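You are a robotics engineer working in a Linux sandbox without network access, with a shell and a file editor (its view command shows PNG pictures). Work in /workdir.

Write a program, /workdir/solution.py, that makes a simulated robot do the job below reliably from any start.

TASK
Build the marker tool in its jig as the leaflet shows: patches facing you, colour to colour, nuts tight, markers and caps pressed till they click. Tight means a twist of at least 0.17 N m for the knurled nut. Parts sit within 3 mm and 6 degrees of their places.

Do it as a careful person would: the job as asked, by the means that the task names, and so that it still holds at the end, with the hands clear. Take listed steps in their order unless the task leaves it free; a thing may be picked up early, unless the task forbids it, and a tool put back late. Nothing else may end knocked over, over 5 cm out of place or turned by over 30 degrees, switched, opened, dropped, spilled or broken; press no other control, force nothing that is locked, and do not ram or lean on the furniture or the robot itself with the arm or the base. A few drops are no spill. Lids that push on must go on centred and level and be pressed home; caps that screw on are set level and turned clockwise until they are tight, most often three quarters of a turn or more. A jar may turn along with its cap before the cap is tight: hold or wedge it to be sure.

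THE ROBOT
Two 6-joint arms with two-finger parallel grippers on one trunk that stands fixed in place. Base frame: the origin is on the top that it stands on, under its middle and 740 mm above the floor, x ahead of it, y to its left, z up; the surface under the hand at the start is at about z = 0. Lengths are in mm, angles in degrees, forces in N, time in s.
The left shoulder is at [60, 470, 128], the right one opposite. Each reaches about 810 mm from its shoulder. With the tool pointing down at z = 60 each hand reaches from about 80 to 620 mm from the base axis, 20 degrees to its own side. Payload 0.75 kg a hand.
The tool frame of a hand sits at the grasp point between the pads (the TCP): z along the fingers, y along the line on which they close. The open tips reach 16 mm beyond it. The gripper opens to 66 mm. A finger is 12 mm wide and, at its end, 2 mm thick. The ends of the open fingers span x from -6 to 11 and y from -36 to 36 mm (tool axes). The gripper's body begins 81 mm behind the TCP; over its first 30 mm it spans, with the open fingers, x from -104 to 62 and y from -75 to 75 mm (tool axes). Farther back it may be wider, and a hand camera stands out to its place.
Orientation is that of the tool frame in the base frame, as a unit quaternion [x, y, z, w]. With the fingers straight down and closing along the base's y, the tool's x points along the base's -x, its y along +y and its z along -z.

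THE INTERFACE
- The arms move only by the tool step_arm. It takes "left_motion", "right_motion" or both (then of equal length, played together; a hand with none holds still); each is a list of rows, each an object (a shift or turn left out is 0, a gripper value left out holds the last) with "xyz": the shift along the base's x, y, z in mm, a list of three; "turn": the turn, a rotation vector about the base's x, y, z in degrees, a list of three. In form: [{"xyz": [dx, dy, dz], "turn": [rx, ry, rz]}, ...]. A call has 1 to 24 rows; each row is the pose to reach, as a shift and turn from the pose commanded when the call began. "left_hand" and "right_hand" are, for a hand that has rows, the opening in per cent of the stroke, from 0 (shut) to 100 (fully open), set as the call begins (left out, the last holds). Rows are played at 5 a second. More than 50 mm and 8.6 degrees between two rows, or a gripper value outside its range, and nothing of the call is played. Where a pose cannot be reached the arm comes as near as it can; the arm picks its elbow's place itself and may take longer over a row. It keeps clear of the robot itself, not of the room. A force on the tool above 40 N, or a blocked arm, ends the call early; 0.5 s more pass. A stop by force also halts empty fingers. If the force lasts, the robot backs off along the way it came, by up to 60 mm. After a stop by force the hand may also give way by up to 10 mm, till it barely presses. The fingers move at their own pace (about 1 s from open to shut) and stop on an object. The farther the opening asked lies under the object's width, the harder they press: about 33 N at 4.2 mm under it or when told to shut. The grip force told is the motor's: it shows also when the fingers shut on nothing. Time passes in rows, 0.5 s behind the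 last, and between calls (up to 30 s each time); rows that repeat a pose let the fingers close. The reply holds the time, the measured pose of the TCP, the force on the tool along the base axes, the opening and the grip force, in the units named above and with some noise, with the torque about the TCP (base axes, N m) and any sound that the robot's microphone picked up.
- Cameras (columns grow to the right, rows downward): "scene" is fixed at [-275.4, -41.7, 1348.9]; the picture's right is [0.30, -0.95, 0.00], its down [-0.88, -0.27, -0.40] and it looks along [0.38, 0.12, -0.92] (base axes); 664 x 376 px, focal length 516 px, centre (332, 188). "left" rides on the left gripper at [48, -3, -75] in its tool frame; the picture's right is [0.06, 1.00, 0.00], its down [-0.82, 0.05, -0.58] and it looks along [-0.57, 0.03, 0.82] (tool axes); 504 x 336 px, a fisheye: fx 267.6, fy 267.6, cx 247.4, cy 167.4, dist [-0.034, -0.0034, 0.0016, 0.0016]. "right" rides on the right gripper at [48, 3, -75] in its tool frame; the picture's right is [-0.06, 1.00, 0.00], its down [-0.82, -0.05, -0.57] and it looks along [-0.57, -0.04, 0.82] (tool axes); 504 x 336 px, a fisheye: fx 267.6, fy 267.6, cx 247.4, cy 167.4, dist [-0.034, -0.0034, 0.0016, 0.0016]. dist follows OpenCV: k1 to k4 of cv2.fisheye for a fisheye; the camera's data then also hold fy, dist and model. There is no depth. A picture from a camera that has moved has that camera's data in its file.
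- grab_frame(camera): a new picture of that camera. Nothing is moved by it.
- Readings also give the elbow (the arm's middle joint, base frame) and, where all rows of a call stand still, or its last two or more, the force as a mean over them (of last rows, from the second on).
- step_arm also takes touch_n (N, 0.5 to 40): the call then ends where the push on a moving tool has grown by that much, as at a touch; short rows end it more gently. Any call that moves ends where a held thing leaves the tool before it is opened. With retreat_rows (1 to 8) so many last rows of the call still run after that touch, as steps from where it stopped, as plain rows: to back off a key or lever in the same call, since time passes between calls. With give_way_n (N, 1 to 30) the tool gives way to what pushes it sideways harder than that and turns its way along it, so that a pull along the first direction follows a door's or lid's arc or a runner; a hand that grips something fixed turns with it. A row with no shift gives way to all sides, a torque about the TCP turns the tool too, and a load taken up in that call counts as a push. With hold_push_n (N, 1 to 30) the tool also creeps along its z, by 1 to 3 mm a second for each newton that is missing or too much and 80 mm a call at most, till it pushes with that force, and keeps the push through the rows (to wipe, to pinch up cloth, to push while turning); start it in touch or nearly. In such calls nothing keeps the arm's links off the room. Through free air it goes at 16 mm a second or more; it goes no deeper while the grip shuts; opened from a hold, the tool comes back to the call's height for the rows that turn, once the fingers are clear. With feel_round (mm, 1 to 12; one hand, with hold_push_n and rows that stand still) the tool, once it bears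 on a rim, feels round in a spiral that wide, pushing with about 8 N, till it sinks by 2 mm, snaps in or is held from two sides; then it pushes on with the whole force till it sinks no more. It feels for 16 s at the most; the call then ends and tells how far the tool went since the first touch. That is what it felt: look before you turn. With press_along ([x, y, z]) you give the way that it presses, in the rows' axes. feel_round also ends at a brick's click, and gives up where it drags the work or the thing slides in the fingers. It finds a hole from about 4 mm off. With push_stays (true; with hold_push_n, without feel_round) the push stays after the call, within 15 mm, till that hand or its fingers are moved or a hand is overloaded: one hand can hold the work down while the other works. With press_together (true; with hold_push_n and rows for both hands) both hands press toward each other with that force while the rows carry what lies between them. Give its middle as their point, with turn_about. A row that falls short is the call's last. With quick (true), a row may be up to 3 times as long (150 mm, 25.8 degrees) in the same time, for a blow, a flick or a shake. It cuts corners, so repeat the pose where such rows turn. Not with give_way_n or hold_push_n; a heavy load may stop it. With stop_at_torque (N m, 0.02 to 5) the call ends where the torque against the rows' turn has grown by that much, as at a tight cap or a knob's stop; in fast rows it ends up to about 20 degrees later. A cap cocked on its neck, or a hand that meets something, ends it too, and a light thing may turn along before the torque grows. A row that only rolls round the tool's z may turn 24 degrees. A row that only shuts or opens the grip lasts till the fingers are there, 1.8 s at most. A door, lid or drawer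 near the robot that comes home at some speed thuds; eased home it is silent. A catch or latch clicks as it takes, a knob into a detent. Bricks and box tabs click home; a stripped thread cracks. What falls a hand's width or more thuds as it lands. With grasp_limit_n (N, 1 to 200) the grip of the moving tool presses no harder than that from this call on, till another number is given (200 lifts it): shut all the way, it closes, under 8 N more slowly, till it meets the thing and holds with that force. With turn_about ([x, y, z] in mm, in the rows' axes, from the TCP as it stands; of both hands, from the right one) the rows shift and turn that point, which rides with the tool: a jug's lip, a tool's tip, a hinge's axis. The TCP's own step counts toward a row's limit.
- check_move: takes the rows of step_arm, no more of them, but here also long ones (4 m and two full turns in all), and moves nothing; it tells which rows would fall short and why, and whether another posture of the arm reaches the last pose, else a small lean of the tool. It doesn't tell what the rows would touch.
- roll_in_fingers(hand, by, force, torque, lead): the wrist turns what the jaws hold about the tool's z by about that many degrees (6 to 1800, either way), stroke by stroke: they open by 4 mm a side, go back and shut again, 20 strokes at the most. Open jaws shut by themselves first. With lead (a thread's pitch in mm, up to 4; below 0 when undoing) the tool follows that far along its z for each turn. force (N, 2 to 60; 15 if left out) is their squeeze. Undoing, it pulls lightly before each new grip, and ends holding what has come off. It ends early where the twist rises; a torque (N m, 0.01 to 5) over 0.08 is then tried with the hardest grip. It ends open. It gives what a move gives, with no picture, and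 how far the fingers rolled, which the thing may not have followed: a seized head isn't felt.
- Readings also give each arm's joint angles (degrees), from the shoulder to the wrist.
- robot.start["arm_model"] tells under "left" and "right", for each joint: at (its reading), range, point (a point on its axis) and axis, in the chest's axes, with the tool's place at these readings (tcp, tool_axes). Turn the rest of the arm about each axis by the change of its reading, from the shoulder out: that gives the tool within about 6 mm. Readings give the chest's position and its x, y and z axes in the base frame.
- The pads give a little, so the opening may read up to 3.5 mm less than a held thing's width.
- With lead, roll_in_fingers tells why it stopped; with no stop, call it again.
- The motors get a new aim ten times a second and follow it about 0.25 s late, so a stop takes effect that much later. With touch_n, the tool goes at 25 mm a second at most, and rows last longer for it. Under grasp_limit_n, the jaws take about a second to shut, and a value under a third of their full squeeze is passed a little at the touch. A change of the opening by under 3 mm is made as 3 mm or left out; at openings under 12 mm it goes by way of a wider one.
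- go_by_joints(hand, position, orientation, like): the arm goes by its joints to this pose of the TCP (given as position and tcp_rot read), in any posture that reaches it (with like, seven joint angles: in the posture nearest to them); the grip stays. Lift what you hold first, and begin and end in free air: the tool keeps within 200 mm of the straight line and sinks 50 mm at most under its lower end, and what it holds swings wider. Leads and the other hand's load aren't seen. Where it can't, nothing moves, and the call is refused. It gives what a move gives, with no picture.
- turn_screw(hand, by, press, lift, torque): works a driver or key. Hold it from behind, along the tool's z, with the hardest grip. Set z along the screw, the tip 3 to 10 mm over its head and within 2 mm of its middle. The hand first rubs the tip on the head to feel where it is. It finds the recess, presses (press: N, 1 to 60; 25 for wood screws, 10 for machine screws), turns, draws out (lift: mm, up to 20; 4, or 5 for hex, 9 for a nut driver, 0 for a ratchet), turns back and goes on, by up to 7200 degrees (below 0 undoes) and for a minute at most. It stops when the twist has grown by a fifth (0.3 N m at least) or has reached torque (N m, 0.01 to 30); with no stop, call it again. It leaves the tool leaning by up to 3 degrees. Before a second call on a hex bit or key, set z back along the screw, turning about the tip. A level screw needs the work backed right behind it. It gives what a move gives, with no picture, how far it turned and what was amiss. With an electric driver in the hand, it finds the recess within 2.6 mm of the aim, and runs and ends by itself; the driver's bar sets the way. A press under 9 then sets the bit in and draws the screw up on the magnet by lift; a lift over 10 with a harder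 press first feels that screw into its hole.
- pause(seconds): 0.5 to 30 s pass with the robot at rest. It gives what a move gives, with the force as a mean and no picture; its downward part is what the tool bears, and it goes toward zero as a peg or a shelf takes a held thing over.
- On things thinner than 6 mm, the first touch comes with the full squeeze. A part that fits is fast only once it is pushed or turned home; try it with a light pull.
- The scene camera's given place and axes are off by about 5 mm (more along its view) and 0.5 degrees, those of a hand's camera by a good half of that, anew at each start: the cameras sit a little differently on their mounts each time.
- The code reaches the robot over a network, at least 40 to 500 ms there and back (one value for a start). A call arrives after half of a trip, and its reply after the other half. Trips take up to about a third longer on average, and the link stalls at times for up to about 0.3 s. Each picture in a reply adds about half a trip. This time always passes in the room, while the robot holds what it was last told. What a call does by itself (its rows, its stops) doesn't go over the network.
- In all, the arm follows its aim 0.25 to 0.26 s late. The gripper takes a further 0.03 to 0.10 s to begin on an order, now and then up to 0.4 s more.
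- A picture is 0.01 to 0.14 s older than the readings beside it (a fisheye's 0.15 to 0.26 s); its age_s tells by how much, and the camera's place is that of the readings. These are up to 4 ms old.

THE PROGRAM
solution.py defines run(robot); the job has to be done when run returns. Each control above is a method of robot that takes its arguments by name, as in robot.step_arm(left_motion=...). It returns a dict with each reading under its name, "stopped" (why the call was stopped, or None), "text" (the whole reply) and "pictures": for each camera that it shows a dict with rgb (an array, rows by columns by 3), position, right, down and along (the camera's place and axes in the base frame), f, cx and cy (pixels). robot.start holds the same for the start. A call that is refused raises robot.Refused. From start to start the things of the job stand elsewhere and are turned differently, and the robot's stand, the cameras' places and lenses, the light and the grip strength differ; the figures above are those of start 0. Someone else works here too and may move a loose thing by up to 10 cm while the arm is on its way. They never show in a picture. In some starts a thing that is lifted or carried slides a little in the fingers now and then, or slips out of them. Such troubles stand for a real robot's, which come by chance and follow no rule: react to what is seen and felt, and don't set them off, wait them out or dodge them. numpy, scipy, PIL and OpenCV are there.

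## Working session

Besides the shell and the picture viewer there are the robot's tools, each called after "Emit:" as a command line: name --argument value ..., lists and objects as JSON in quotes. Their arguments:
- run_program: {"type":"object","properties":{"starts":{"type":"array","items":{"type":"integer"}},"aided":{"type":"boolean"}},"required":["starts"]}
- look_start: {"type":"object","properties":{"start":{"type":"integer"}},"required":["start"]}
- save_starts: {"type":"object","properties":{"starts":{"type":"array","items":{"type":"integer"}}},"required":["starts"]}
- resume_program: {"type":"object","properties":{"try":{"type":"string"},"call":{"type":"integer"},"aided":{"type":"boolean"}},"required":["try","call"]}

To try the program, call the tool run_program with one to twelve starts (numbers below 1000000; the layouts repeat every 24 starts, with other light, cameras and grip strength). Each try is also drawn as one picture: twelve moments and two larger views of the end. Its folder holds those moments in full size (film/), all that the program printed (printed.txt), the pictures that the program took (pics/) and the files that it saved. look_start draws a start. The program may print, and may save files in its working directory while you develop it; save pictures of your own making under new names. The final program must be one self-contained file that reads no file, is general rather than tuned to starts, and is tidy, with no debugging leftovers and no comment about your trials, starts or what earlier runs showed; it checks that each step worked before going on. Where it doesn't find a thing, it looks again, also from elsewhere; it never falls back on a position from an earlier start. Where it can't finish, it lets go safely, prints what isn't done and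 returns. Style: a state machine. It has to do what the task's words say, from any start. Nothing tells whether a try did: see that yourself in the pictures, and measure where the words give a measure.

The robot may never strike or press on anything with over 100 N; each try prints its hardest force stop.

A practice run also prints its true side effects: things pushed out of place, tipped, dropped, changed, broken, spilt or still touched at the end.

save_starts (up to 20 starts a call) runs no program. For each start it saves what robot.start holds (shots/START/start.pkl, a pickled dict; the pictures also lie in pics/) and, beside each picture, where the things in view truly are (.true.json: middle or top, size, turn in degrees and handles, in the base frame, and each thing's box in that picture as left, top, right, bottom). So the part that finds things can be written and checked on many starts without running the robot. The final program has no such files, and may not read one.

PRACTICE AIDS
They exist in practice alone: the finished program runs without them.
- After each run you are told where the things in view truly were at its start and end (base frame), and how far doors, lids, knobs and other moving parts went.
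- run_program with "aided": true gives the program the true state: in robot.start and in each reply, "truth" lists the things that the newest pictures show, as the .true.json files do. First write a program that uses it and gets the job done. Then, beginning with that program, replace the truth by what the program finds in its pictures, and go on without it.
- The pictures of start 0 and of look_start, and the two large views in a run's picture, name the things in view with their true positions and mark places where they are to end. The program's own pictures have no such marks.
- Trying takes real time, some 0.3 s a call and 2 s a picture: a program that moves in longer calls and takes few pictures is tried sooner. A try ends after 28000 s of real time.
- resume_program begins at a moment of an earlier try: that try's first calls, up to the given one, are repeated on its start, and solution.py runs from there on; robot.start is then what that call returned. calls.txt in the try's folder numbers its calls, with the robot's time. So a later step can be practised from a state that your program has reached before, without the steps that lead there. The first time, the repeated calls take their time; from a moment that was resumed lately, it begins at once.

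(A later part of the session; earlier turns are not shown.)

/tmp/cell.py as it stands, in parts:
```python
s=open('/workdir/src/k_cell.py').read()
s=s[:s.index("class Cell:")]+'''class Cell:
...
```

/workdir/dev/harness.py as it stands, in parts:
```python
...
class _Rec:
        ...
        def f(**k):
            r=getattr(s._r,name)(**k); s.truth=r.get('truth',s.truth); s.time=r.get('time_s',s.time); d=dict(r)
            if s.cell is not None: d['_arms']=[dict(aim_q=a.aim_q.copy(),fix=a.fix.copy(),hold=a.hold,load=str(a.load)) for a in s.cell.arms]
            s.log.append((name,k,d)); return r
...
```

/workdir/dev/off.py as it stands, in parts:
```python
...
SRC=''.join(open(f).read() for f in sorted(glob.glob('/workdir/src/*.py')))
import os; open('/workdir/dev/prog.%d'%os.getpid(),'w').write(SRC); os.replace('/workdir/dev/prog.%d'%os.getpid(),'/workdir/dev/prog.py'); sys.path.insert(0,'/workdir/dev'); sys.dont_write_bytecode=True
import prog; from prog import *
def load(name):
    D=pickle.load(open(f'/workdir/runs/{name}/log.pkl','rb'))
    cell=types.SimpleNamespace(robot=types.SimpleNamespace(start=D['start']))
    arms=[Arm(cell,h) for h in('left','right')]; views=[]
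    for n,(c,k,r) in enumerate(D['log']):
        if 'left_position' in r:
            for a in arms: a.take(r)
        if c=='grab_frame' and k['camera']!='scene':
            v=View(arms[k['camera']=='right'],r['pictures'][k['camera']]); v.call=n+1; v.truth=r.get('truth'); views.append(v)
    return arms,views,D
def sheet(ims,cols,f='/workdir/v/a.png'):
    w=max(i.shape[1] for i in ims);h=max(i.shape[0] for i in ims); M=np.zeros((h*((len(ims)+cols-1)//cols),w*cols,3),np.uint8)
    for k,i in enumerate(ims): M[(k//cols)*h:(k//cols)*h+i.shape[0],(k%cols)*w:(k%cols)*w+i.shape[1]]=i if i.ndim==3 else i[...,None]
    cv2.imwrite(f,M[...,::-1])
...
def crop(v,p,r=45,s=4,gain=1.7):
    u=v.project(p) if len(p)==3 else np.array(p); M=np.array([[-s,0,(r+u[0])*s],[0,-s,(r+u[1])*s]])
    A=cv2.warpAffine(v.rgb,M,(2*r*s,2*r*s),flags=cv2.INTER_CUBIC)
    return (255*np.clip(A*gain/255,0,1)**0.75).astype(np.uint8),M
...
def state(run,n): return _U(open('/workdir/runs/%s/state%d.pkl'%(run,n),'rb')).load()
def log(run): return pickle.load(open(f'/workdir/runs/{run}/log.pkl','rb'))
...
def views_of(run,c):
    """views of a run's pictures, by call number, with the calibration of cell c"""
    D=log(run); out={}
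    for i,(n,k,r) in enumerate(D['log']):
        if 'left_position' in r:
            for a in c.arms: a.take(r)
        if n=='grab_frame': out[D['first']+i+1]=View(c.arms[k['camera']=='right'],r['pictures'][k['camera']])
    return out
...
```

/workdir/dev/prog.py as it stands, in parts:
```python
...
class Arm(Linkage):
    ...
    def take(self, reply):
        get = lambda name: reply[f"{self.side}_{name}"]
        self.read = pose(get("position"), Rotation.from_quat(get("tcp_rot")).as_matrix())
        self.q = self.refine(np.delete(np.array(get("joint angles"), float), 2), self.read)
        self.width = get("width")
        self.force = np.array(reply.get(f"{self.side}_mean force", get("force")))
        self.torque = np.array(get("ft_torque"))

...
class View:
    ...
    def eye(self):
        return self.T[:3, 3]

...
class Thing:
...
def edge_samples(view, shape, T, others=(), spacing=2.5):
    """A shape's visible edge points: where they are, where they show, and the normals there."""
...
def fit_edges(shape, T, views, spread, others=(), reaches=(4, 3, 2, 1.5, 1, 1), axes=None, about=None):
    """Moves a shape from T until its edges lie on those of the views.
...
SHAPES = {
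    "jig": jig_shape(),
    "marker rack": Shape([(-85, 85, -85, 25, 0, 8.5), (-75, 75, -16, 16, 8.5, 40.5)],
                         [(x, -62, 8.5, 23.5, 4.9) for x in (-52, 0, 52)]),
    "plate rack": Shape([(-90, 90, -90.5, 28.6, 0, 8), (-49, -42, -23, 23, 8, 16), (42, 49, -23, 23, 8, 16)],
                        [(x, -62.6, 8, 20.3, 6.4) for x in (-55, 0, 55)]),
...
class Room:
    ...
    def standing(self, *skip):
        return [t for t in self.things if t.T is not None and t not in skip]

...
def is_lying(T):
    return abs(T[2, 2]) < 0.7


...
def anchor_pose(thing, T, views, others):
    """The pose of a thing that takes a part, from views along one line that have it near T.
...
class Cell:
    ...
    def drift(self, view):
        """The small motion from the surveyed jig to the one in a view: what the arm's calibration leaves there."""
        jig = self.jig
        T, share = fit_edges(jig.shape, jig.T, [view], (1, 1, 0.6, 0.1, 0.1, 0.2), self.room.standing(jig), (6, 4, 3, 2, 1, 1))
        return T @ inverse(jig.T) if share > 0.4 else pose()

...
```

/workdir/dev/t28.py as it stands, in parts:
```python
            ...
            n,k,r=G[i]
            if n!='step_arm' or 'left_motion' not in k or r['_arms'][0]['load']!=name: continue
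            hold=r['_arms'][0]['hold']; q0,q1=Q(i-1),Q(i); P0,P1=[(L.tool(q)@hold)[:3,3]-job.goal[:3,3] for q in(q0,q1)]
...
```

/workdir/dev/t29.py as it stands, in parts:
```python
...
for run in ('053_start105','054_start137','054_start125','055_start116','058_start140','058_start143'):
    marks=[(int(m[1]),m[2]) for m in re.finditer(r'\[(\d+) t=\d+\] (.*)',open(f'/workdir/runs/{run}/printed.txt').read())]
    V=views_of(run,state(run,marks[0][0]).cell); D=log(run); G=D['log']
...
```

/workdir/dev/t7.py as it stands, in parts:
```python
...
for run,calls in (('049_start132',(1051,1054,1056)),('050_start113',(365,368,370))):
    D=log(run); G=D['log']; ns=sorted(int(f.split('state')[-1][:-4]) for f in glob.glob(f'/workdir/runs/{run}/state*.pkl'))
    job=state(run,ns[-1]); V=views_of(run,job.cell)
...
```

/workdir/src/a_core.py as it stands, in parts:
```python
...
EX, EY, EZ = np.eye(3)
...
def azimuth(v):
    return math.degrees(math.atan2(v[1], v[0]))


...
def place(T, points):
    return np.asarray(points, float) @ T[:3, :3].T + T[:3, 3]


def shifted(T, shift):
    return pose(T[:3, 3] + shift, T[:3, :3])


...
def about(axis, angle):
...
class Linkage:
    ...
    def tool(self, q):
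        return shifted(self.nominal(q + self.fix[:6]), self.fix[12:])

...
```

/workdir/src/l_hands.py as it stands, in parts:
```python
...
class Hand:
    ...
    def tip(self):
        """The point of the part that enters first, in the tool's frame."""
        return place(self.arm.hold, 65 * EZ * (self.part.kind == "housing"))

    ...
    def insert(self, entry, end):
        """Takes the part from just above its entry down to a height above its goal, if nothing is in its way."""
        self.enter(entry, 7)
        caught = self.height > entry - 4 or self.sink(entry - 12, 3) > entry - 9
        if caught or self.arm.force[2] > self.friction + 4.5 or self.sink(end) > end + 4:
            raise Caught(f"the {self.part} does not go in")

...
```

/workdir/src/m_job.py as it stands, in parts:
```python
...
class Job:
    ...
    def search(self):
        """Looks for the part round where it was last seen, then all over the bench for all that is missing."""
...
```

Emit:
run_program --starts '[208,206]'

```text
start 208: the program ran to its end; ended at 1705 s after 936 calls; force stops 0; side effects: none; picture: runs/061_start208/film.png
truly, at the start (base frame, mm): tool housing middle [368.0, 217.0, 49.0], turned 179.0 degrees; retaining plate middle [292.0, 443.0, 21.0], turned -98.0 degrees; coil spring middle [188.0, 485.0, 10.0], turned 78.0 degrees; orange plunger middle [503.0, 562.0, 25.0], turned 63.0 degrees; coil spring middle [398.0, 512.0, 15.0], turned -155.0 degrees; purple plunger middle [423.0, 389.0, 25.0], turned -136.0 degrees; coil spring middle [389.0, 302.0, 15.0], turned -158.0 degrees; teal plunger middle [480.0, 374.0, 25.0], turned -171.0 degrees; orange marker middle [303.0, -70.0, 69.0], turned 77.0 degrees; orange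 marker cap middle [230.0, -169.0, 8.0], turned 106.0 degrees; purple marker middle [291.0, -120.0, 69.0], turned 77.0 degrees; purple marker cap middle [416.0, 94.0, 8.0], turned 105.0 degrees; teal marker middle [315.0, -19.0, 69.0], turned 77.0 degrees; teal marker cap middle [473.0, 57.0, 8.0], turned -105.0 degrees; knurled nut middle [348.0, 77.0, 8.0], turned 102.0 degrees; knurled nut middle [248.0, 77.0, 8.0], turned -144.0 degrees
truly, at the end (base frame, mm): tool housing middle [270.0, 214.0, 59.0], turned -90.0 degrees; retaining plate middle [270.0, 214.0, 95.0], turned 90.0 degrees; orange plunger middle [271.0, 245.0, 81.0], turned 31.0 degrees; purple plunger middle [271.0, 214.0, 81.0], turned 151.0 degrees; teal plunger middle [270.0, 185.0, 81.0], turned 145.0 degrees; orange marker middle [271.0, 245.0, 127.0], turned 58.0 degrees; orange marker cap middle [271.0, 245.0, 175.0], turned -73.0 degrees; purple marker middle [271.0, 214.0, 127.0], turned 61.0 degrees; purple marker cap middle [271.0, 214.0, 175.0], turned 76.0 degrees; teal marker middle [270.0, 185.0, 127.0], turned 91.0 degrees; teal marker cap middle [270.0, 185.0, 175.0], turned -60.0 degrees; knurled nut middle [270.0, 281.0, 108.0], turned 66.0 degrees; knurled nut middle [270.0, 149.0, 108.0], turned -127.0 degrees; peg board middle [262.0, 447.0, 10.0], turned -98.0 degrees; clamp bar middle [368.0, -541.0, 8.0], turned -91.0 degrees; contour slice middle [325.0, -310.0, 31.0], turned -91.0 degrees
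0.11 -0.57] [1.2 0.8 6.6]
  press 10 [-0.02 -1.54  0.58 -0.82  0.04 -0.08] [-1.72  0.18 12.18] None
  press 16 [ 0.01 -2.04  0.4  -0.95 -0.05 -0.12] [-1.47  0.98 17.33] None
  HEARD snap
  press 22 [ 0.08 -1.96 -0.88 -0.84  0.23 -0.1 ] [-2.84  1.21 20.32] None
  check [ 2.04 -0.2   1.05 -0.26 -0.05 -0.  ] 0.6
[852 t=1542] purple cap
  inspect orange cap 2 0.72 0.14469868481181963
orange cap right aside cost 10.1 lean 90 61.1 66
  pick orange cap [-1.24  0.76  0.58 -0.05  0.2   1.79] 1.13
  pick orange cap [-0.14  0.01  0.26 -0.03  0.1   0.02] 1.15
  grip 48.2 [ 0.06  0.13  0.12 -0.22 -0.26  0.22]
  hold [-0.49  0.01 -1.94  0.36 -0.   -0.73] 0.84 48.2
  hold [-0.67  0.01 -1.84  0.36 -0.   -0.73] 0.86 48.2
  sink -0.3 [-0.7   0.65  3.71  0.17  0.45  0.15] [ 1.  -0.8 13.2]
[877 t=1597] orange cap
trouble: the orange cap is not where it was
[884 t=1616] orange cap
  found orange cap [149.86  -6.92   8.46]
[892 t=1628] orange cap
  inspect orange cap 2 1.0 -0.11196745843552451
orange cap left  cost 16.2 lean 55 35.2 35.2
  pick orange cap [ 0.57 -0.21  0.18  0.8  -0.8   0.  ] 1.16
  pick orange cap [ 0.49  0.47  0.2   0.16 -0.16  0.01] 1.18
  grip 14.2 [ 0.27 -0.2   0.13 -0.04 -0.06  0.12]
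  hold [0.24 0.25 0.11 0.03 0.26 0.05] 0.73 14.2
  hold [ 0.41  0.1  -0.07  0.14  0.55  0.21] 0.74 14.2
  anchor [-0.    1.23  0.54] 0.53
  anchor goal [-0.19 -1.62 -0.02] 4.61
  hold [ 0.34  0.04 -0.18  0.17  0.41  0.25] 0.77 14.2
  anchor [-0.    1.24  0.53] 0.48
  anchor goal [-0.25 -1.51  0.18] 4.61
  aligned [-0.13  0.31 -0.34] [ 0.52  0.67 -0.41]
  enter 13 [ 0.55 -3.04 20.54 -0.22  1.46  0.04] [-5.5  3.1 11. ]
trouble: the orange cap does not go in
  hold [ 0.4   0.11 -0.04  0.15  0.54  0.22] 0.75 14.2
  anchor [0.19 3.13 4.21] 0.39
  anchor goal [ 1.38 -2.66 -0.04] 4.71
  hold [ 0.41  0.04 -0.02  0.17  0.57  0.26] 0.78 14.2
  anchor [0.27 2.73 4.86] 0.54
  anchor goal [ 0.77 -2.69  0.15] 4.71
  aligned [ 0.09 -0.35  0.84] [-0.11  0.34 -0.34]
  enter 13 [ 1.23 -0.67 12.36  0.39  1.93 -0.34] [-4.   0.2  0.1]
  sink 8 [-0.84  0.52  7.85  0.01  0.27 -0.15] [11.  -1.3  1.2]
  sink 4 [-0.33  0.1   3.02 -0.06  0.02 -0.19] [1.  0.3 4.1]
  sink -1 [ 0.16 -1.39  0.99 -0.42  0.01 -0.06] [1.6 1.8 8.8]
  press 10 [-0.32 -1.84  0.55 -0.71  0.21  0.15] [ 1.39  1.51 15.07] None
  HEARD snap
  press 16 [-0.63 -2.18 -0.6  -0.81  0.27  0.02] [-0.76  3.08 18.5 ] None
  check [ 1.42  0.84  0.6  -0.43 -0.07 -0.  ] 0.66
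[935 t=1701] orange cap
the marker tool is built
real 1084 s cpu 136 s

start 206: the program ran to its end; ended at 1534 s after 866 calls; force stops 0; side effects: none; picture: runs/061_start206/film.png
truly, at the start (base frame, mm): tool housing middle [141.0, 165.0, 49.0], turned -83.0 degrees; retaining plate middle [365.0, 463.0, 21.0], turned -86.0 degrees; coil spring middle [473.0, 418.0, 15.0], turned -120.0 degrees; orange plunger middle [345.0, 146.0, 25.0], turned -173.0 degrees; coil spring middle [121.0, 363.0, 15.0], turned -3.0 degrees; purple plunger middle [336.0, 269.0, 25.0], turned 151.0 degrees; coil spring middle [114.0, 281.0, 15.0], turned 100.0 degrees; teal plunger middle [400.0, 217.0, 25.0], turned 85.0 degrees; orange marker middle [371.0, -74.0, 69.0], turned 101.0 degrees; orange marker cap middle [40.0, 93.0, 8.0], turned 167.0 degrees; purple marker middle [380.0, -125.0, 69.0], turned 101.0 degrees; purple marker cap middle [457.0, 310.0, 8.0], turned -148.0 degrees; teal marker middle [361.0, -23.0, 69.0], turned 101.0 degrees; teal marker cap middle [461.0, -16.0, 8.0], turned 140.0 degrees; knurled nut middle [577.0, -105.0, 8.0], turned 70.0 degrees; knurled nut middle [332.0, 55.0, 8.0], turned -145.0 degrees
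truly, at the end (base frame, mm): tool housing middle [271.0, 214.0, 59.0], turned -90.0 degrees; retaining plate middle [271.0, 214.0, 95.0], turned -90.0 degrees; orange plunger middle [271.0, 244.0, 81.0], turned 70.0 degrees; purple plunger middle [270.0, 214.0, 81.0], turned 50.0 degrees; teal plunger middle [271.0, 185.0, 81.0], turned 25.0 degrees; orange marker middle [271.0, 244.0, 127.0], turned 106.0 degrees; orange marker cap middle [271.0, 244.0, 175.0], turned 136.0 degrees; purple marker middle [270.0, 214.0, 127.0], turned 3.0 degrees; purple marker cap middle [270.0, 214.0, 175.0], turned 1.0 degrees; teal marker middle [271.0, 185.0, 127.0], turned 89.0 degrees; teal marker cap middle [271.0, 185.0, 176.0], turned -135.0 degrees; knurled nut middle [270.0, 149.0, 108.0], turned 89.0 degrees; knurled nut middle [270.0, 281.0, 108.0], turned 83.0 degrees; peg board middle [334.0, 461.0, 10.0], turned -86.0 degrees; clamp bar middle [368.0, -541.0, 8.0], turned -91.0 degrees; contour slice middle [325.0, -310.0, 31.0], turned -91.0 degrees
  0.03] 5.2
  aligned [-0.14 -0.3   0.15] [-0.28  0.49 -0.48]
  enter 13 [ 0.29 -5.01 20.85 -1.21  1.16 -0.17] [-5.8  1.3 10.4]
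trouble: the orange cap does not go in
  hold [ 0.45  0.18 -0.14  0.26 -0.06  0.26] 0.72 14.3
  anchor [-0.1   0.09 -1.29] 0.42
  anchor goal [-0.69 -2.08  0.02] 5.05
  hold [ 0.49  0.09 -0.15  0.31 -0.05  0.31] 0.74 14.3
  anchor [-0.02  0.65 -0.63] 0.42
  anchor goal [-0.3  -2.27  0.11] 5.05
  aligned [-0.09 -0.12 -0.48] [ 0.05  0.57 -0.73]
  enter 13 [-0.47 -4.31 21.02 -1.04  1.24 -0.55] [-7.2  0.8 10. ]
trouble: the orange cap does not go in
  hold [ 0.26  0.27  0.02  0.23 -0.21  0.22] 0.8 14.3
  sink -0.3 [-0.29 -0.08 -0.12 -0.19  0.12  0.29] [-0.8 -1.2  5.1]
[805 t=1434] orange cap
  inspect orange cap 2 1.09 0.1866135561579022
orange cap left  cost 12.6 lean 45 35.2 35.2
  pick orange cap [ 1.06  0.02 -1.98 -0.11 -0.45  0.22] 1.12
  pick orange cap [ 0.   -0.04  0.36  0.04  0.16 -0.02] 1.12
  grip 14.3 [ 0.96 -0.19  0.17  0.06  0.17  0.09]
  hold [-1.2   0.52 -0.27 -0.36  5.53  0.43] 0.73 14.3
  hold [-0.04 -0.    0.23  0.14  0.05 -0.17] 0.67 14.3
  anchor [0.04 1.44 2.08] 0.62
  anchor goal [ 1.68  1.38 -0.  ] 6.0
  hold [-0.   -0.18  0.18  0.18  0.08 -0.22] 0.59 14.3
  anchor [0.07 0.7  2.5 ] 0.65
  anchor goal [1.89 0.93 0.07] 6.0
  aligned [0.35 0.27 0.52] [ 0.45  0.59 -0.31]
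  enter 13 [ 1.6  -2.09 19.85 -0.03  1.27 -0.08] [-8.7  2.2  3.6]
trouble: the orange cap does not go in
  hold [-0.04 -0.06  0.21  0.19  0.04 -0.24] 0.67 14.3
  anchor [0.03 1.21 2.66] 0.62
  anchor goal [ 0.68 -0.12 -0.  ] 5.32
  hold [ 0.1  -0.17  0.1   0.18  0.12 -0.22] 0.58 14.3
  anchor [0.02 0.38 1.93] 0.68
  anchor goal [ 1.07 -0.71  0.17] 5.72
  aligned [-0.11  0.41 -0.33] [-0.1   0.63 -0.62]
  enter 13 [ 1.56  0.57 12.43  0.59  1.8  -0.39] [-1.8  3.5  0.3]
  sink 8 [-0.34  1.57  6.46  0.15  0.5  -0.04] [ 8.5 -2.7  4.8]
  sink 4 [-0.82  0.92  1.59  0.2   0.14 -0.12] [1.3 3.1 4.3]
  sink -1 [ 0.37 -0.3   0.59 -0.17 -0.17 -0.08] [-0.9  1.2 10.2]
  press 10 [ 1.25 -0.06 -0.57 -0.34 -0.14  0.24] [-1.2   2.98 16.3 ] None
  press 16 [ 1.14 -0.06 -0.87 -0.34 -0.14  0.24] [-3.38  1.34 17.63] None
  press 22 [ 0.75 -0.43 -1.12 -0.48  0.31  0.76] [-2.82  4.37 25.28] None
  press 27 [ 1.12 -0.63 -1.16 -0.51 -0.21  0.15] [-5.69  1.79 28.28] None
  HEARD snap
  press 32 [ 0.85 -0.56 -1.86 -0.45  0.16  0.81] [-4.22  6.07 32.06] None
  check [ 0.67  1.24 -0.29 -0.16 -0.15  0.  ] 0.69
[865 t=1530] orange cap
the marker tool is built
real 1067 s cpu 145 s
```

```bash
cd /workdir; for r in 061_start208 061_start206; do echo == $r; grep -E "^(trouble|  found|[a-z].*cost)" runs/$r/printed.txt | cut -c1-90; done; echo; sed -n '/^teal cap/,$p' runs/061_start206/printed.txt | grep -vE "^  (pick|press|HEARD|aligned|anchor goal)" | cut -c1-110
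```

```text
== 061_start208
housing left  cost 4.3 lean 0 54 54
spring left  cost 4.6 lean 0 40.4 40.4
spring left  cost 4.6 lean 0 40.4 40.4
trouble: there is no spring where one was thought to be
  found spring [183.  488.   10.2]
spring left  cost 16.8 lean 55 40.4 40.4
trouble: the spring does not go in
spring left  cost 17.7 lean 55 40.4 40.4
trouble: the spring does not go in
spring left  cost 17.7 lean 55 40.4 40.4
teal plunger left  cost 4.6 lean 0 38 38
purple plunger left  cost 4.5 lean 0 38 38
orange plunger left  cost 4.8 lean 0 38 38
plate left  cost 4.4 lean 0 54 54
nut left  cost 4.4 lean 0 43.2 43.2
nut left  cost 6.2 lean 0 43.2 43.2
teal marker left  cost 4.5 lean 15 31.4 31.4
purple marker left  cost 8.0 lean 25 23.4 31.4
orange marker left  cost 4.8 lean 15 31.4 31.4
teal cap left aside cost 5.2 lean 100 35.2 35.2
trouble: the teal cap is not where it was
  found teal cap [456.65 -19.97   8.77]
teal cap right aside cost 4.9 lean 80 35.2 35.2
teal cap left  cost 15.4 lean 55 35.2 35.2
trouble: the teal cap does not go in
trouble: the teal cap does not go in
trouble: the teal cap does not go in
trouble: the teal cap does not go in
trouble: the teal cap is not where it was
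  found teal cap [152.05  -8.09   8.09]
teal cap left  cost 15.5 lean 55 35.2 35.2
trouble: the teal cap does not go in
trouble: the teal cap does not go in
purple cap left  cost 14.8 lean 55 35.2 35.2
orange cap right aside cost 10.1 lean 90 61.1 66
trouble: the orange cap is not where it was
  found orange cap [149.86  -6.92   8.46]
orange cap left  cost 16.2 lean 55 35.2 35.2
trouble: the orange cap does not go in
== 061_start206
housing left  cost 3.5 lean 0 54 54
spring left  cost 4.7 lean 0 40.4 40.4
spring left  cost 4.7 lean 0 40.4 40.4
spring left aside cost 21.7 lean 15 40.4 40.4
spring left  cost 4.6 lean 0 40.4 40.4
teal plunger left  cost 4.5 lean 0 38 38
purple plunger left  cost 5.2 lean 0 38 38
orange plunger left  cost 5.0 lean 0 38 38
plate left  cost 4.5 lean 0 54 54
nut left  cost 4.8 lean 0 43.2 43.2
trouble: the nut is not where it was
  found nut [400.16  51.07  10.83]
nut left  cost 4.5 lean 0 43.2 43.2
nut right aside cost 4.9 lean 20 43.2 43.2
nut left  cost 4.1 lean 0 43.2 43.2
teal marker left  cost 4.5 lean 15 31.4 31.4
purple marker left  cost 13.7 lean 45 23.4 31.4
orange marker left  cost 5.6 lean 25 31.4 31.4
teal cap left  cost 14.1 lean 55 35.2 35.2
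trouble: the teal cap does not go in
purple cap left  cost 16.7 lean 55 35.2 35.2
trouble: the purple cap does not go in
trouble: the purple cap does not go in
trouble: the purple cap does not go in
trouble: the purple cap does not go in
trouble: the purple cap is not where it was
  found purple cap [463.45 302.74   9.43]
purple cap left  cost 16.6 lean 55 35.2 35.2
trouble: the purple cap does not go in
trouble: the purple cap does not go in
orange cap left  cost 17.3 lean 45 35.2 35.2
trouble: the orange cap does not go in
trouble: the orange cap does not go in
trouble: the orange cap does not go in
trouble: the orange cap does not go in
orange cap left  cost 12.6 lean 45 35.2 35.2
trouble: the orange cap does not go in

teal cap left  cost 14.1 lean 55 35.2 35.2
  grip 14.3 [ 0.72  0.28  0.46 -0.02 -0.11  0.09]
  hold [-0.34  0.53 -0.84 -0.27  0.1   0.38] 0.75 14.3
  hold [-0.35  0.57 -0.8  -0.27  0.08  0.38] 0.76 14.3
  anchor [-0.   -1.14 -0.6 ] 0.25
  hold [-0.25  0.59 -0.9  -0.3   0.12  0.42] 0.76 14.3
  anchor [0.09 0.19 2.49] 0.47
  enter 13 [ 3.14  0.15 20.8   0.99 -0.88  0.31] [-2.6 10.2  9.7]
trouble: the teal cap does not go in
  hold [-0.35  0.57 -0.8  -0.29  0.07  0.4 ] 0.77 14.3
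  anchor [0.04 0.62 3.58] 0.54
  hold [-0.32  0.58 -0.83 -0.29  0.08  0.41] 0.76 14.3
  anchor [0.08 0.42 2.3 ] 0.48
  enter 13 [ 0.04 -1.08 13.    1.61  0.44 -0.5 ] [ 0.2  4.  -0.3]
  sink 8 [-0.1   0.74  7.96  0.22  0.04 -0.31] [  2.9 -12.5   0.7]
  sink 4 [-0.26  1.6   1.96  0.41  0.24 -0.1 ] [-0.3  4.5  1.3]
  sink -1 [ 0.3   1.63  1.5   0.23 -0.15  0.01] [-0.1  0.4  8.2]
  check [-0.6   0.3   0.31 -0.01 -0.1   0.  ] 0.74
[613 t=1102] teal cap
  inspect purple cap 2 1.01 0.3606207216765207
purple cap left  cost 16.7 lean 55 35.2 35.2
  grip 14.3 [ 0.5   0.91  0.39 -0.06  0.12  0.21]
  hold [ 0.68  0.42 -0.22 -0.16 -0.52 -0.23] 0.57 14.3
  hold [ 0.85  0.36 -0.24 -0.04 -0.12 -0.06] 0.57 14.3
  anchor [0.09 0.82 1.09] 0.41
  hold [ 0.8   0.41 -0.27 -0.08 -0.2  -0.12] 0.61 14.3
  anchor [ 0.12 -0.66  1.57] 0.41
  enter 13 [ 1.06 -2.36 18.86 -0.38  1.08 -0.16] [-5.2  2.5  8.1]
trouble: the purple cap does not go in
  hold [ 0.81  0.41 -0.34 -0.08 -0.27 -0.11] 0.56 14.3
  anchor [-0.23  0.21 -2.68] 0.4
  hold [ 0.8   0.44 -0.28 -0.07 -0.22 -0.11] 0.59 14.3
  anchor [-0.13  0.78 -2.64] 0.43
  enter 13 [ 1.08 -2.74 19.04 -0.48  1.3  -0.29] [-7.5  1.3  7. ]
trouble: the purple cap does not go in
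  hold [ 0.8   0.37 -0.35 -0.05 -0.29 -0.07] 0.58 14.3
  anchor [-0.07  0.64 -2.  ] 0.46
  hold [ 0.82  0.37 -0.29 -0.03 -0.2  -0.05] 0.6 14.3
  anchor [-0.06  0.77 -0.99] 0.39
  enter 13 [ 0.35 -2.77 18.88 -0.89  1.05  0.27] [-8.   1.8  6.4]
trouble: the purple cap does not go in
  hold [ 0.87  0.46 -0.24 -0.11 -0.14 -0.15] 0.57 14.3
  anchor [ 0.1  -0.16  1.57] 0.49
  hold [ 0.7   0.3  -0.47  0.02 -0.43  0.02] 0.56 14.3
  anchor [-0.2   0.17 -2.49] 0.5
  enter 13 [ 1.73 -3.13 18.98 -0.21  0.98  0.48] [-7.7  2.4  5.7]
trouble: the purple cap does not go in
  hold [ 0.69  0.31 -0.17  0.01 -0.62  0.  ] 0.51 14.3
  sink -0.3 [ 0.38  0.32 -0.7  -0.08  0.    0.13] [0.6 0.1 4. ]
[673 t=1203] purple cap
trouble: the purple cap is not where it was
[680 t=1221] purple cap
  found purple cap [463.45 302.74   9.43]
[688 t=1236] purple cap
  inspect purple cap 2 1.01 0.35985062788259586
purple cap left  cost 16.6 lean 55 35.2 35.2
  grip 14.3 [0.96 0.5  0.37 0.17 0.3  0.18]
  hold [ 0.13  0.34 -0.83 -0.09 -0.79 -0.13] 0.61 14.3
  hold [ 0.32  0.56 -0.77 -0.23 -0.39 -0.33] 0.58 14.3
  anchor [0.02 0.31 0.32] 0.42
  hold [ 0.27  0.49 -0.76 -0.2  -0.39 -0.28] 0.59 14.3
  anchor [ 0.09 -1.07  0.42] 0.4
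  enter 13 [ 0.81 -2.37 19.04 -0.84  1.34 -0.04] [-8.2  1.7  5.8]
trouble: the purple cap does not go in
  hold [ 0.32  0.58 -0.77 -0.24 -0.39 -0.34] 0.55 14.3
  anchor [-0.02  0.06  0.12] 0.42
  hold [ 0.18  0.51 -0.91 -0.21 -0.56 -0.3 ] 0.56 14.3
  anchor [-0.16  0.34 -2.95] 0.47
  enter 13 [ 1.29 -2.99 19.07 -0.26  1.41  0.35] [-7.1  2.7  5.9]
trouble: the purple cap does not go in
  hold [ 0.29  0.57 -0.8  -0.25 -0.43 -0.35] 0.57 14.3
  anchor [-0.12 -0.02 -0.94] 0.38
  hold [ 0.27  0.5  -0.79 -0.2  -0.42 -0.29] 0.6 14.3
  anchor [-0.02 -1.39  0.17] 0.42
  enter 13 [ 1.08 -0.34 14.02  0.36  1.31 -0.65] [-4.   0.6  1.1]
  sink 8 [ 0.02  0.03  9.15 -0.13 -0.15  0.04] [ 9.8 -2.6  0.4]
  sink 4 [ 0.14  0.37  4.56  0.07 -0.18  0.01] [1.1 1.6 6.2]
  sink -1 [-0.26  0.29 -0.1   0.08 -0.14 -0.16] [0.5 0.4 5.6]
  check [ 0.42  1.63  0.75 -0.29 -0.08  0.  ] 0.7
[740 t=1320] purple cap
  inspect orange cap 2 1.09 -0.1960563194451199
orange cap left  cost 17.3 lean 45 35.2 35.2
  grip 14.3 [ 0.03 -0.18 -0.01  0.2  -0.16 -0.19]
  hold [ 0.3   0.16  0.04  0.36 -0.16  0.36] 0.81 14.3
  hold [0.59 0.08 0.04 0.34 0.2  0.35] 0.73 14.3
  anchor [-0.03 -0.52 -0.08] 0.4
  hold [0.51 0.04 0.01 0.41 0.11 0.42] 0.74 14.3
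  anchor [-0.03 -0.93 -0.48] 0.43
  enter 13 [ 0.38 -4.5  21.06 -0.96  0.48 -0.76] [-9.1  3.   9.8]
trouble: the orange cap does not go in
  hold [ 0.44  0.17 -0.15  0.32 -0.07  0.32] 0.74 14.3
  anchor [-0.05 -0.86 -0.32] 0.32
  hold [ 0.49  0.13 -0.05  0.33  0.04  0.33] 0.73 14.3
  anchor [ 0.08 -0.4   0.34] 0.44
  enter 13 [ 0.43 -4.21 21.26 -0.86  1.74  0.13] [-7.   2.3 10.1]
trouble: the orange cap does not go in
  hold [ 0.43  0.16 -0.17  0.28 -0.1   0.28] 0.74 14.3
  anchor [-0.07 -0.93 -0.18] 0.28
  hold [ 0.47  0.09 -0.08  0.35  0.    0.35] 0.7 14.3
  anchor [ 0.02 -0.42  0.17] 0.43
  enter 13 [ 0.29 -5.01 20.85 -1.21  1.16 -0.17] [-5.8  1.3 10.4]
trouble: the orange cap does not go in
  hold [ 0.45  0.18 -0.14  0.26 -0.06  0.26] 0.72 14.3
  anchor [-0.1   0.09 -1.29] 0.42
  hold [ 0.49  0.09 -0.15  0.31 -0.05  0.31] 0.74 14.3
  anchor [-0.02  0.65 -0.63] 0.42
  enter 13 [-0.47 -4.31 21.02 -1.04  1.24 -0.55] [-7.2  0.8 10. ]
trouble: the orange cap does not go in
  hold [ 0.26  0.27  0.02  0.23 -0.21  0.22] 0.8 14.3
  sink -0.3 [-0.29 -0.08 -0.12 -0.19  0.12  0.29] [-0.8 -1.2  5.1]
[805 t=1434] orange cap
  inspect orange cap 2 1.09 0.1866135561579022
orange cap left  cost 12.6 lean 45 35.2 35.2
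  grip 14.3 [ 0.96 -0.19  0.17  0.06  0.17  0.09]
  hold [-1.2   0.52 -0.27 -0.36  5.53  0.43] 0.73 14.3
  hold [-0.04 -0.    0.23  0.14  0.05 -0.17] 0.67 14.3
  anchor [0.04 1.44 2.08] 0.62
  hold [-0.   -0.18  0.18  0.18  0.08 -0.22] 0.59 14.3
  anchor [0.07 0.7  2.5 ] 0.65
  enter 13 [ 1.6  -2.09 19.85 -0.03  1.27 -0.08] [-8.7  2.2  3.6]
trouble: the orange cap does not go in
  hold [-0.04 -0.06  0.21  0.19  0.04 -0.24] 0.67 14.3
  anchor [0.03 1.21 2.66] 0.62
  hold [ 0.1  -0.17  0.1   0.18  0.12 -0.22] 0.58 14.3
  anchor [0.02 0.38 1.93] 0.68
  enter 13 [ 1.56  0.57 12.43  0.59  1.8  -0.39] [-1.8  3.5  0.3]
  sink 8 [-0.34  1.57  6.46  0.15  0.5  -0.04] [ 8.5 -2.7  4.8]
  sink 4 [-0.82  0.92  1.59  0.2   0.14 -0.12] [1.3 3.1 4.3]
  sink -1 [ 0.37 -0.3   0.59 -0.17 -0.17 -0.08] [-0.9  1.2 10.2]
  check [ 0.67  1.24 -0.29 -0.16 -0.15  0.  ] 0.69
[865 t=1530] orange cap
the marker tool is built
real 1067 s cpu 145 s
```

```bash
cd /workdir; cat > dev/caps.py <<'E'
import sys; sys.path.insert(0,'/workdir/dev')
from off import *
import re
def cap_tries(run):
    """per try: part, marker, views (2), hold, tool at entry, outcome"""
    D=log(run); G=D['log']; states=sorted(int(re.findall(r'state(\d+)',f)[0]) for f in glob.glob(f'/workdir/runs/{run}/state*.pkl'))
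    job=state(run,states[-1]); c=job.cell; V=views_of(run,c); out=[]
    txt=open(f'/workdir/runs/{run}/printed.txt').read().split('\n'); res=[];cur=None
    for i,l in enumerate(txt):
        if 'cost' in l and not l.startswith(' '): cur=l.split(' left')[0]
        if l.startswith('  enter') and 'cap' in cur:
            v=np.array(re.search(r'\[(.*?)\]',l).group(1).split(),float); nxt=[m for m in txt[i+1:i+5]]
            ok=not any(m.startswith('trouble: the') and 'go in' in m for m in nxt[:3])
            res.append((cur,ok,v))
    pics=[n for n in sorted(V) if 'cap' in G[n-1][2].get('_arms',[{'load':''}])[0]['load'] and V[n].arm is c.left]
    k=0; pair=[]
    for n in pics:
        name=G[n-1][2]['_arms'][0]['load']; hold=G[n][2]['_arms'][0]['hold']; P=V[n].tool@hold
        if P[2,3]<150 or is_lying(P): continue
        pair.append(n)
        if len(pair)==2:
            mk=[s.part for s in job.steps if str(s.part)==name.replace('cap','marker')][0]
            # the call that swings in: first with > 5 rows after the second picture
            m=next((j for j in range(n+1,min(n+14,len(G))) if len(G[j-1][1].get('left_motion',[]))>4),None)
            if m is None or k>=len(res): break
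            c.left.take(G[m-2][2] if 'left_position' in G[m-2][2] and G[m-2][0]!='grab_frame' else G[m-3][2]); T0=c.left.T
            out.append(dict(run=run,name=name,calls=pair,views=[V[p] for p in pair],hold=hold,marker=mk,T0=T0,ok=res[k][1],enter=res[k][2],cell=c,m=m)); k+=1; pair=[]
    return out
E
cat > /tmp/a.py <<'E'
import sys; sys.path.insert(0,'/workdir/dev')
from caps import *
T=cap_tries('061_start206'); ims=[]
for t in T: print(t['name'],t['calls'],t['ok'],t['enter'][:3])
for t in [T[i] for i in (0,2,3,8,9,13)]:
    for v in t['views']:
        c=t['cell']; mk=t['marker']; A=anchor_pose(mk,c.drift(v)@mk.T,t['views'][:t['views'].index(v)+1],c.room.standing(mk))
        I,M=crop(v,(250.,85.),85,3,2.0); I=I[:,85:425].copy()
        for u in edge_samples(v,mk.shape,A,c.room.standing(mk),spacing=3.5)[1]: cv2.circle(I,tuple(int(x) for x in M@np.r_[u,1]-(85,0)),1,(255,0,0),-1)
        ims.append(I)
sheet(ims,6)
E
python3 /tmp/a.py | cut -c1-200
```

```text
teal cap [586, 588] False [ 3.14  0.15 20.8 ]
teal cap [596, 598] True [ 0.04 -1.08 13.  ]
purple cap [632, 634] False [ 1.06 -2.36 18.86]
purple cap [641, 643] False [ 1.08 -2.74 19.04]
purple cap [650, 652] False [ 0.35 -2.77 18.88]
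purple cap [659, 661] False [ 1.73 -3.13 18.98]
purple cap [706, 708] False [ 0.81 -2.37 19.04]
purple cap [717, 719] False [ 1.29 -2.99 19.07]
purple cap [725, 727] True [ 1.08 -0.34 14.02]
orange cap [761, 763] False [ 0.38 -4.5  21.06]
orange cap [772, 774] False [ 0.43 -4.21 21.26]
orange cap [780, 782] False [ 0.29 -5.01 20.85]
orange cap [790, 792] False [-0.47 -4.31 21.02]
orange cap [826, 828] False [ 1.6  -2.09 19.85]
orange cap [841, 843] True [ 1.56  0.57 12.43]
  anchor [0. 0. 0.] 0.0
  anchor [0. 0. 0.] 0.0
  anchor [-0.04 -2.74 -0.65] 0.22
  anchor [-0.01 -2.61 -0.15] 0.31
  anchor [-0.02 -2.75 -0.34] 0.21
  anchor [-0.04 -2.93 -0.68] 0.29
  anchor [0. 0. 0.] 0.0
  anchor [-0.01 -2.14 -0.18] 0.32
  anchor [0. 0. 0.] 0.0
  anchor [0. 0. 0.] 0.0
  anchor [0. 0. 0.] 0.0
  anchor [-0.    0.68  0.  ] 0.45
```

```bash
cd /workdir; cat >> dev/caps.py <<'E'
def others_of(t): return [x for x in t['cell'].room.standing(t['marker']) if x.kind!='cap']
E
sed -i 's/c.room.standing(mk)/others_of(t)/g' /tmp/a.py; python3 /tmp/a.py | tail -12
```

```text
  anchor [-0.   -1.09 -0.59] 0.25
  anchor [0.01 0.35 0.26] 0.27
  anchor [0.07 1.01 0.86] 0.32
  anchor [0.01 0.97 0.41] 0.27
  anchor [-0.25  0.18 -2.78] 0.4
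  anchor [-0.13  0.72 -3.43] 0.38
  anchor [-0.1  -0.12 -0.39] 0.37
  anchor [ 0.    0.7  -0.53] 0.27
  anchor [ 0.04 -0.63  0.75] 0.34
  anchor [-0.06 -0.54 -0.09] 0.25
  anchor [0.04 1.43 2.08] 0.62
  anchor [0.11 0.69 2.24] 0.54
```

View /workdir/v/a.png

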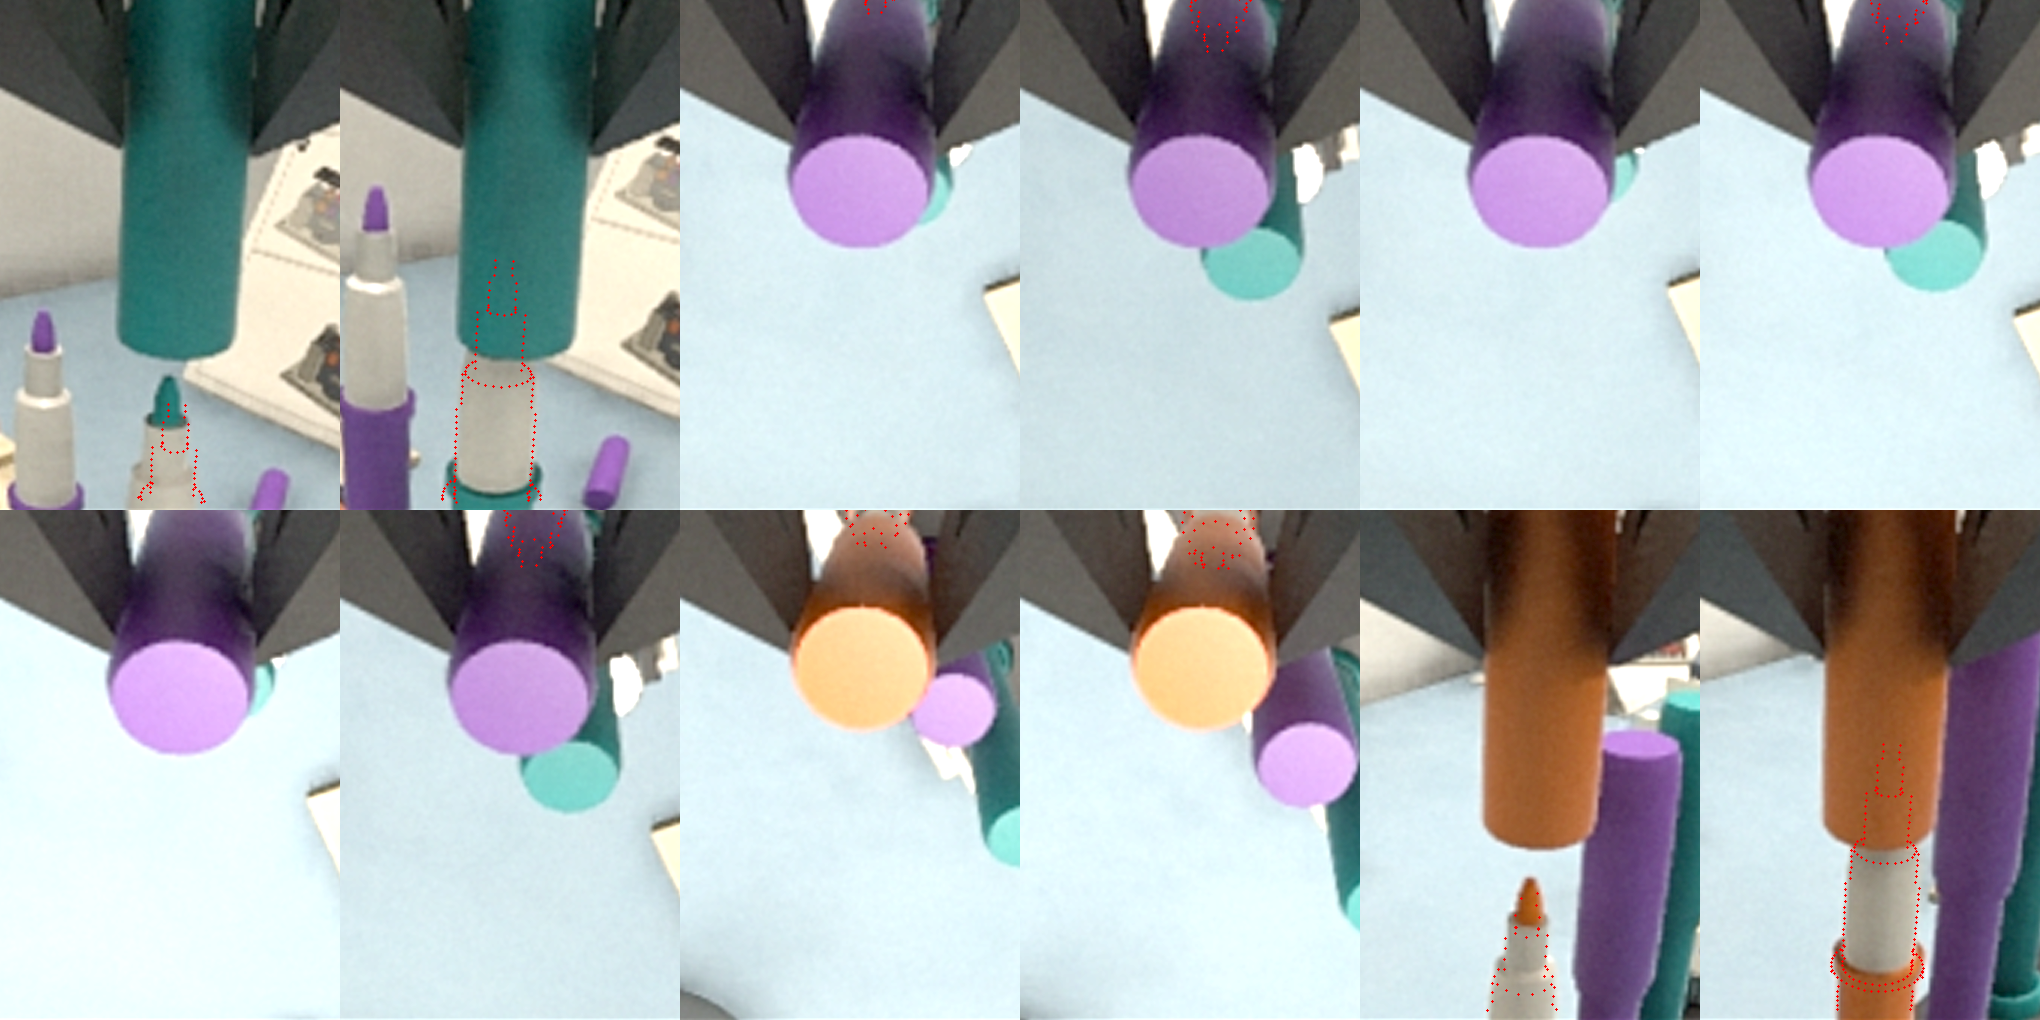

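```bash
cd /workdir; cat > /tmp/c.py <<'E'
import sys; sys.path.insert(0,'/workdir/dev')
from caps import *
out=[]
for run in ('053_start105','054_start125','054_start137','055_start116','060_start148','061_start206','061_start208'):
    try: T=cap_tries(run)
    except Exception as e: print(run,e); continue
    for t in T:
        c=t['cell']; t['others']=others_of(t); t['drift']=[c.drift(v) for v in t['views']]; t['jig']=c.jig; del t['cell']
        for v in t['views']: v.cache={}; v.arm.cell=None
        out.append(t)
pickle.dump(out,open('/workdir/dev/captries.pkl','wb')); print(len(out))
E
python3 /tmp/c.py; cat > /tmp/a.py <<'E'
import sys; sys.path.insert(0,'/workdir/dev')
from caps import *
T=pickle.load(open('/workdir/dev/captries.pkl','rb'))
for t in T:
    mk=t['marker']; V=t['views']; lean=np.degrees(np.arctan2(t['hold'][0,2],-t['hold'][2,2]))
    axes=about(2,azimuth(mk.middle-V[-1].eye)); tip=lambda T:place(T,105*EZ)
    if lean>0: print(t['run'][4:],t['name'][:6].ljust(6),'blind',t['ok']); continue
    cap=Thing('cap',SHAPES['cap'],V[-1].tool@t['hold'])
    fits=[fit_edges(mk.shape,shifted(mk.T,axes@(0,a,z)),V,(2.5,1.5,2,0.1,0.1,0.2),t['others']+[cap],(4,3,2,1.5,1,1,1),axes=axes) for a in(-2.2,0,2.2) for z in(-3,0,3,6)]
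    F,s=max(fits,key=lambda f:f[1]); P=t['T0']@t['hold']
    print(t['run'][4:],t['name'][:6].ljust(6),'lean %3.0f'%-lean,'OK' if t['ok'] else 'no','h %4.1f'%t['enter'][2],'dz %2.0f'%(V[0].eye[2]-V[1].eye[2]),'drift',(tip(t['drift'][1]@mk.T)-tip(mk.T))@axes,'fit',(tip(F)-tip(mk.T))@axes,'%.2f'%s,'cap',((P[:3,3]-tip(mk.T))@axes)[:2],'cap-fit',((P[:3,3]-tip(F))@axes)[:2])
E
python3 /tmp/a.py
```

```text
053_start105 list index out of range
055_start116 module 'prog' has no attribute 'Job2'
50
start125 teal c blind True
start125 purple lean  55 no h 20.2 dz 11 drift [0. 0. 0.] fit [1.33 0.75 5.41] 0.60 cap [2.86 0.34] cap-fit [ 1.53 -0.41]
start125 purple lean  55 no h 20.2 dz 12 drift [0. 0. 0.] fit [0.   0.51 4.98] 0.60 cap [3.27 0.17] cap-fit [ 3.27 -0.34]
start125 purple lean  55 no h 20.5 dz 11 drift [0. 0. 0.] fit [-1.66  0.49  3.15] 0.61 cap [3.71 0.55] cap-fit [5.37 0.05]
start125 purple lean  55 no h 20.2 dz 12 drift [0. 0. 0.] fit [-0.98  0.52  2.61] 0.57 cap [1.76 0.46] cap-fit [ 2.74 -0.06]
start125 purple lean  55 no h 20.0 dz 12 drift [0. 0. 0.] fit [-2.07  0.4   2.84] 0.56 cap [ 2.04 -0.98] cap-fit [ 4.11 -1.39]
start125 purple lean  55 no h 20.0 dz 13 drift [0. 0. 0.] fit [0.78 0.3  5.1 ] 0.62 cap [2.61 1.02] cap-fit [1.84 0.72]
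start125 purple lean  55 OK h 12.7 dz 12 drift [0. 0. 0.] fit [-1.28  0.46  2.85] 0.62 cap [ 0.37 -0.5 ] cap-fit [ 1.65 -0.96]
start125 orange lean  54 OK h 12.9 dz 11 drift [-1.02  1.21 -0.28] fit [-2.15  1.41  3.35] 0.69 cap [1.43 0.81] cap-fit [ 3.58 -0.6 ]
start137 teal c lean  65 no h 19.4 dz  9 drift [0. 0. 0.] fit [0.4  0.03 1.51] 0.58 cap [2.23 0.58] cap-fit [1.83 0.55]
start137 teal c lean  65 OK h  8.4 dz -0 drift [0. 0. 0.] fit [-0.49  0.82  1.46] 0.35 cap [1.81 4.19] cap-fit [2.3  3.37]
start137 purple lean  55 no h 18.9 dz 11 drift [0. 0. 0.] fit [-1.18 -0.45  2.31] 0.67 cap [ 2.05 -0.58] cap-fit [ 3.24 -0.14]
start137 purple lean  55 no h 19.3 dz 13 drift [0. 0. 0.] fit [-1.31 -0.53  2.43] 0.71 cap [ 0.79 -0.97] cap-fit [ 2.1  -0.43]
start137 purple lean  55 no h 19.2 dz 11 drift [0. 0. 0.] fit [-0.93 -0.63  1.81] 0.71 cap [ 0.9  -1.08] cap-fit [ 1.83 -0.45]
start137 purple lean  55 no h 19.4 dz 13 drift [0. 0. 0.] fit [ 2.62  0.08 -0.34] 0.55 cap [-0.1   0.67] cap-fit [-2.72  0.6 ]
start137 purple lean  55 no h 19.1 dz 11 drift [0. 0. 0.] fit [-1.4  -0.57  2.33] 0.70 cap [ 0.59 -1.78] cap-fit [ 1.98 -1.2 ]
start137 purple lean  55 no h 19.2 dz 12 drift [0. 0. 0.] fit [ 0.   -0.5   1.38] 0.55 cap [1.73 0.26] cap-fit [1.73 0.76]
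start137 purple lean  55 OK h 13.9 dz 13 drift [0. 0. 0.] fit [0.04 0.06 2.11] 0.68 cap [ 0.47 -0.2 ] cap-fit [ 0.42 -0.26]
start137 orange lean  54 no h 19.1 dz 11 drift [0. 0. 0.] fit [ 0.09 -0.02  2.25] 0.58 cap [ 2.19 -0.58] cap-fit [ 2.1  -0.56]
start137 orange lean  55 no h 19.2 dz 12 drift [0. 0. 0.] fit [0.6  0.19 1.97] 0.60 cap [ 2.97 -0.25] cap-fit [ 2.38 -0.43]
start137 orange lean  55 no h 19.3 dz 13 drift [0. 0. 0.] fit [ 1.12 -0.36  1.36] 0.61 cap [ 2.62 -0.23] cap-fit [1.5  0.14]
start137 orange lean  55 OK h 13.8 dz 12 drift [0. 0. 0.] fit [0.5  0.47 1.97] 0.61 cap [1.6  0.23] cap-fit [ 1.1  -0.24]
start148 teal c lean  71 no h 15.1 dz -1 drift [0. 0. 0.] fit [-0.3   3.5   1.35] 0.29 cap [-0.03  3.24] cap-fit [ 0.27 -0.26]
start148 teal c lean  78 no h 11.9 dz 17 drift [0. 0. 0.] fit [-2.21  2.18  1.92] 0.48 cap [-0.13  2.02] cap-fit [ 2.08 -0.16]
start148 teal c lean  88 no h 14.6 dz 17 drift [0. 0. 0.] fit [0.19 2.61 3.  ] 0.30 cap [-0.76  2.11] cap-fit [-0.95 -0.5 ]
start206 teal c lean  55 no h 20.8 dz 21 drift [0. 0. 0.] fit [2.45 0.34 2.94] 0.67 cap [0.05 0.49] cap-fit [-2.41  0.14]
start206 teal c lean  55 OK h 13.0 dz 21 drift [0. 0. 0.] fit [2.17 0.48 2.91] 0.69 cap [0.22 0.72] cap-fit [-1.95  0.24]
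start206 purple blind False
start206 purple blind False
start206 purple blind False
start206 purple blind False
start206 purple blind False
start206 purple blind False
start206 purple blind True
start206 orange blind False
start206 orange blind False
start206 orange blind False
start206 orange blind False
start206 orange lean  51 no h 19.9 dz 22 drift [0.42 0.69 0.07] fit [2.23 1.48 1.3 ] 0.66 cap [-0.35  2.31] cap-fit [-2.58  0.83]
start206 orange lean  51 OK h 12.4 dz 23 drift [0.73 0.86 0.17] fit [0.61 1.27 2.25] 0.69 cap [0.34 0.46] cap-fit [-0.26 -0.81]
start208 teal c blind False
start208 teal c blind False
start208 teal c blind False
start208 teal c blind False
start208 teal c blind False
start208 teal c blind False
start208 teal c blind True
start208 purple lean  54 OK h 13.2 dz 23 drift [0. 0. 0.] fit [0.67 1.21 2.1 ] 0.60 cap [0.1  1.07] cap-fit [-0.58 -0.14]
start208 orange blind False
start208 orange blind True
```

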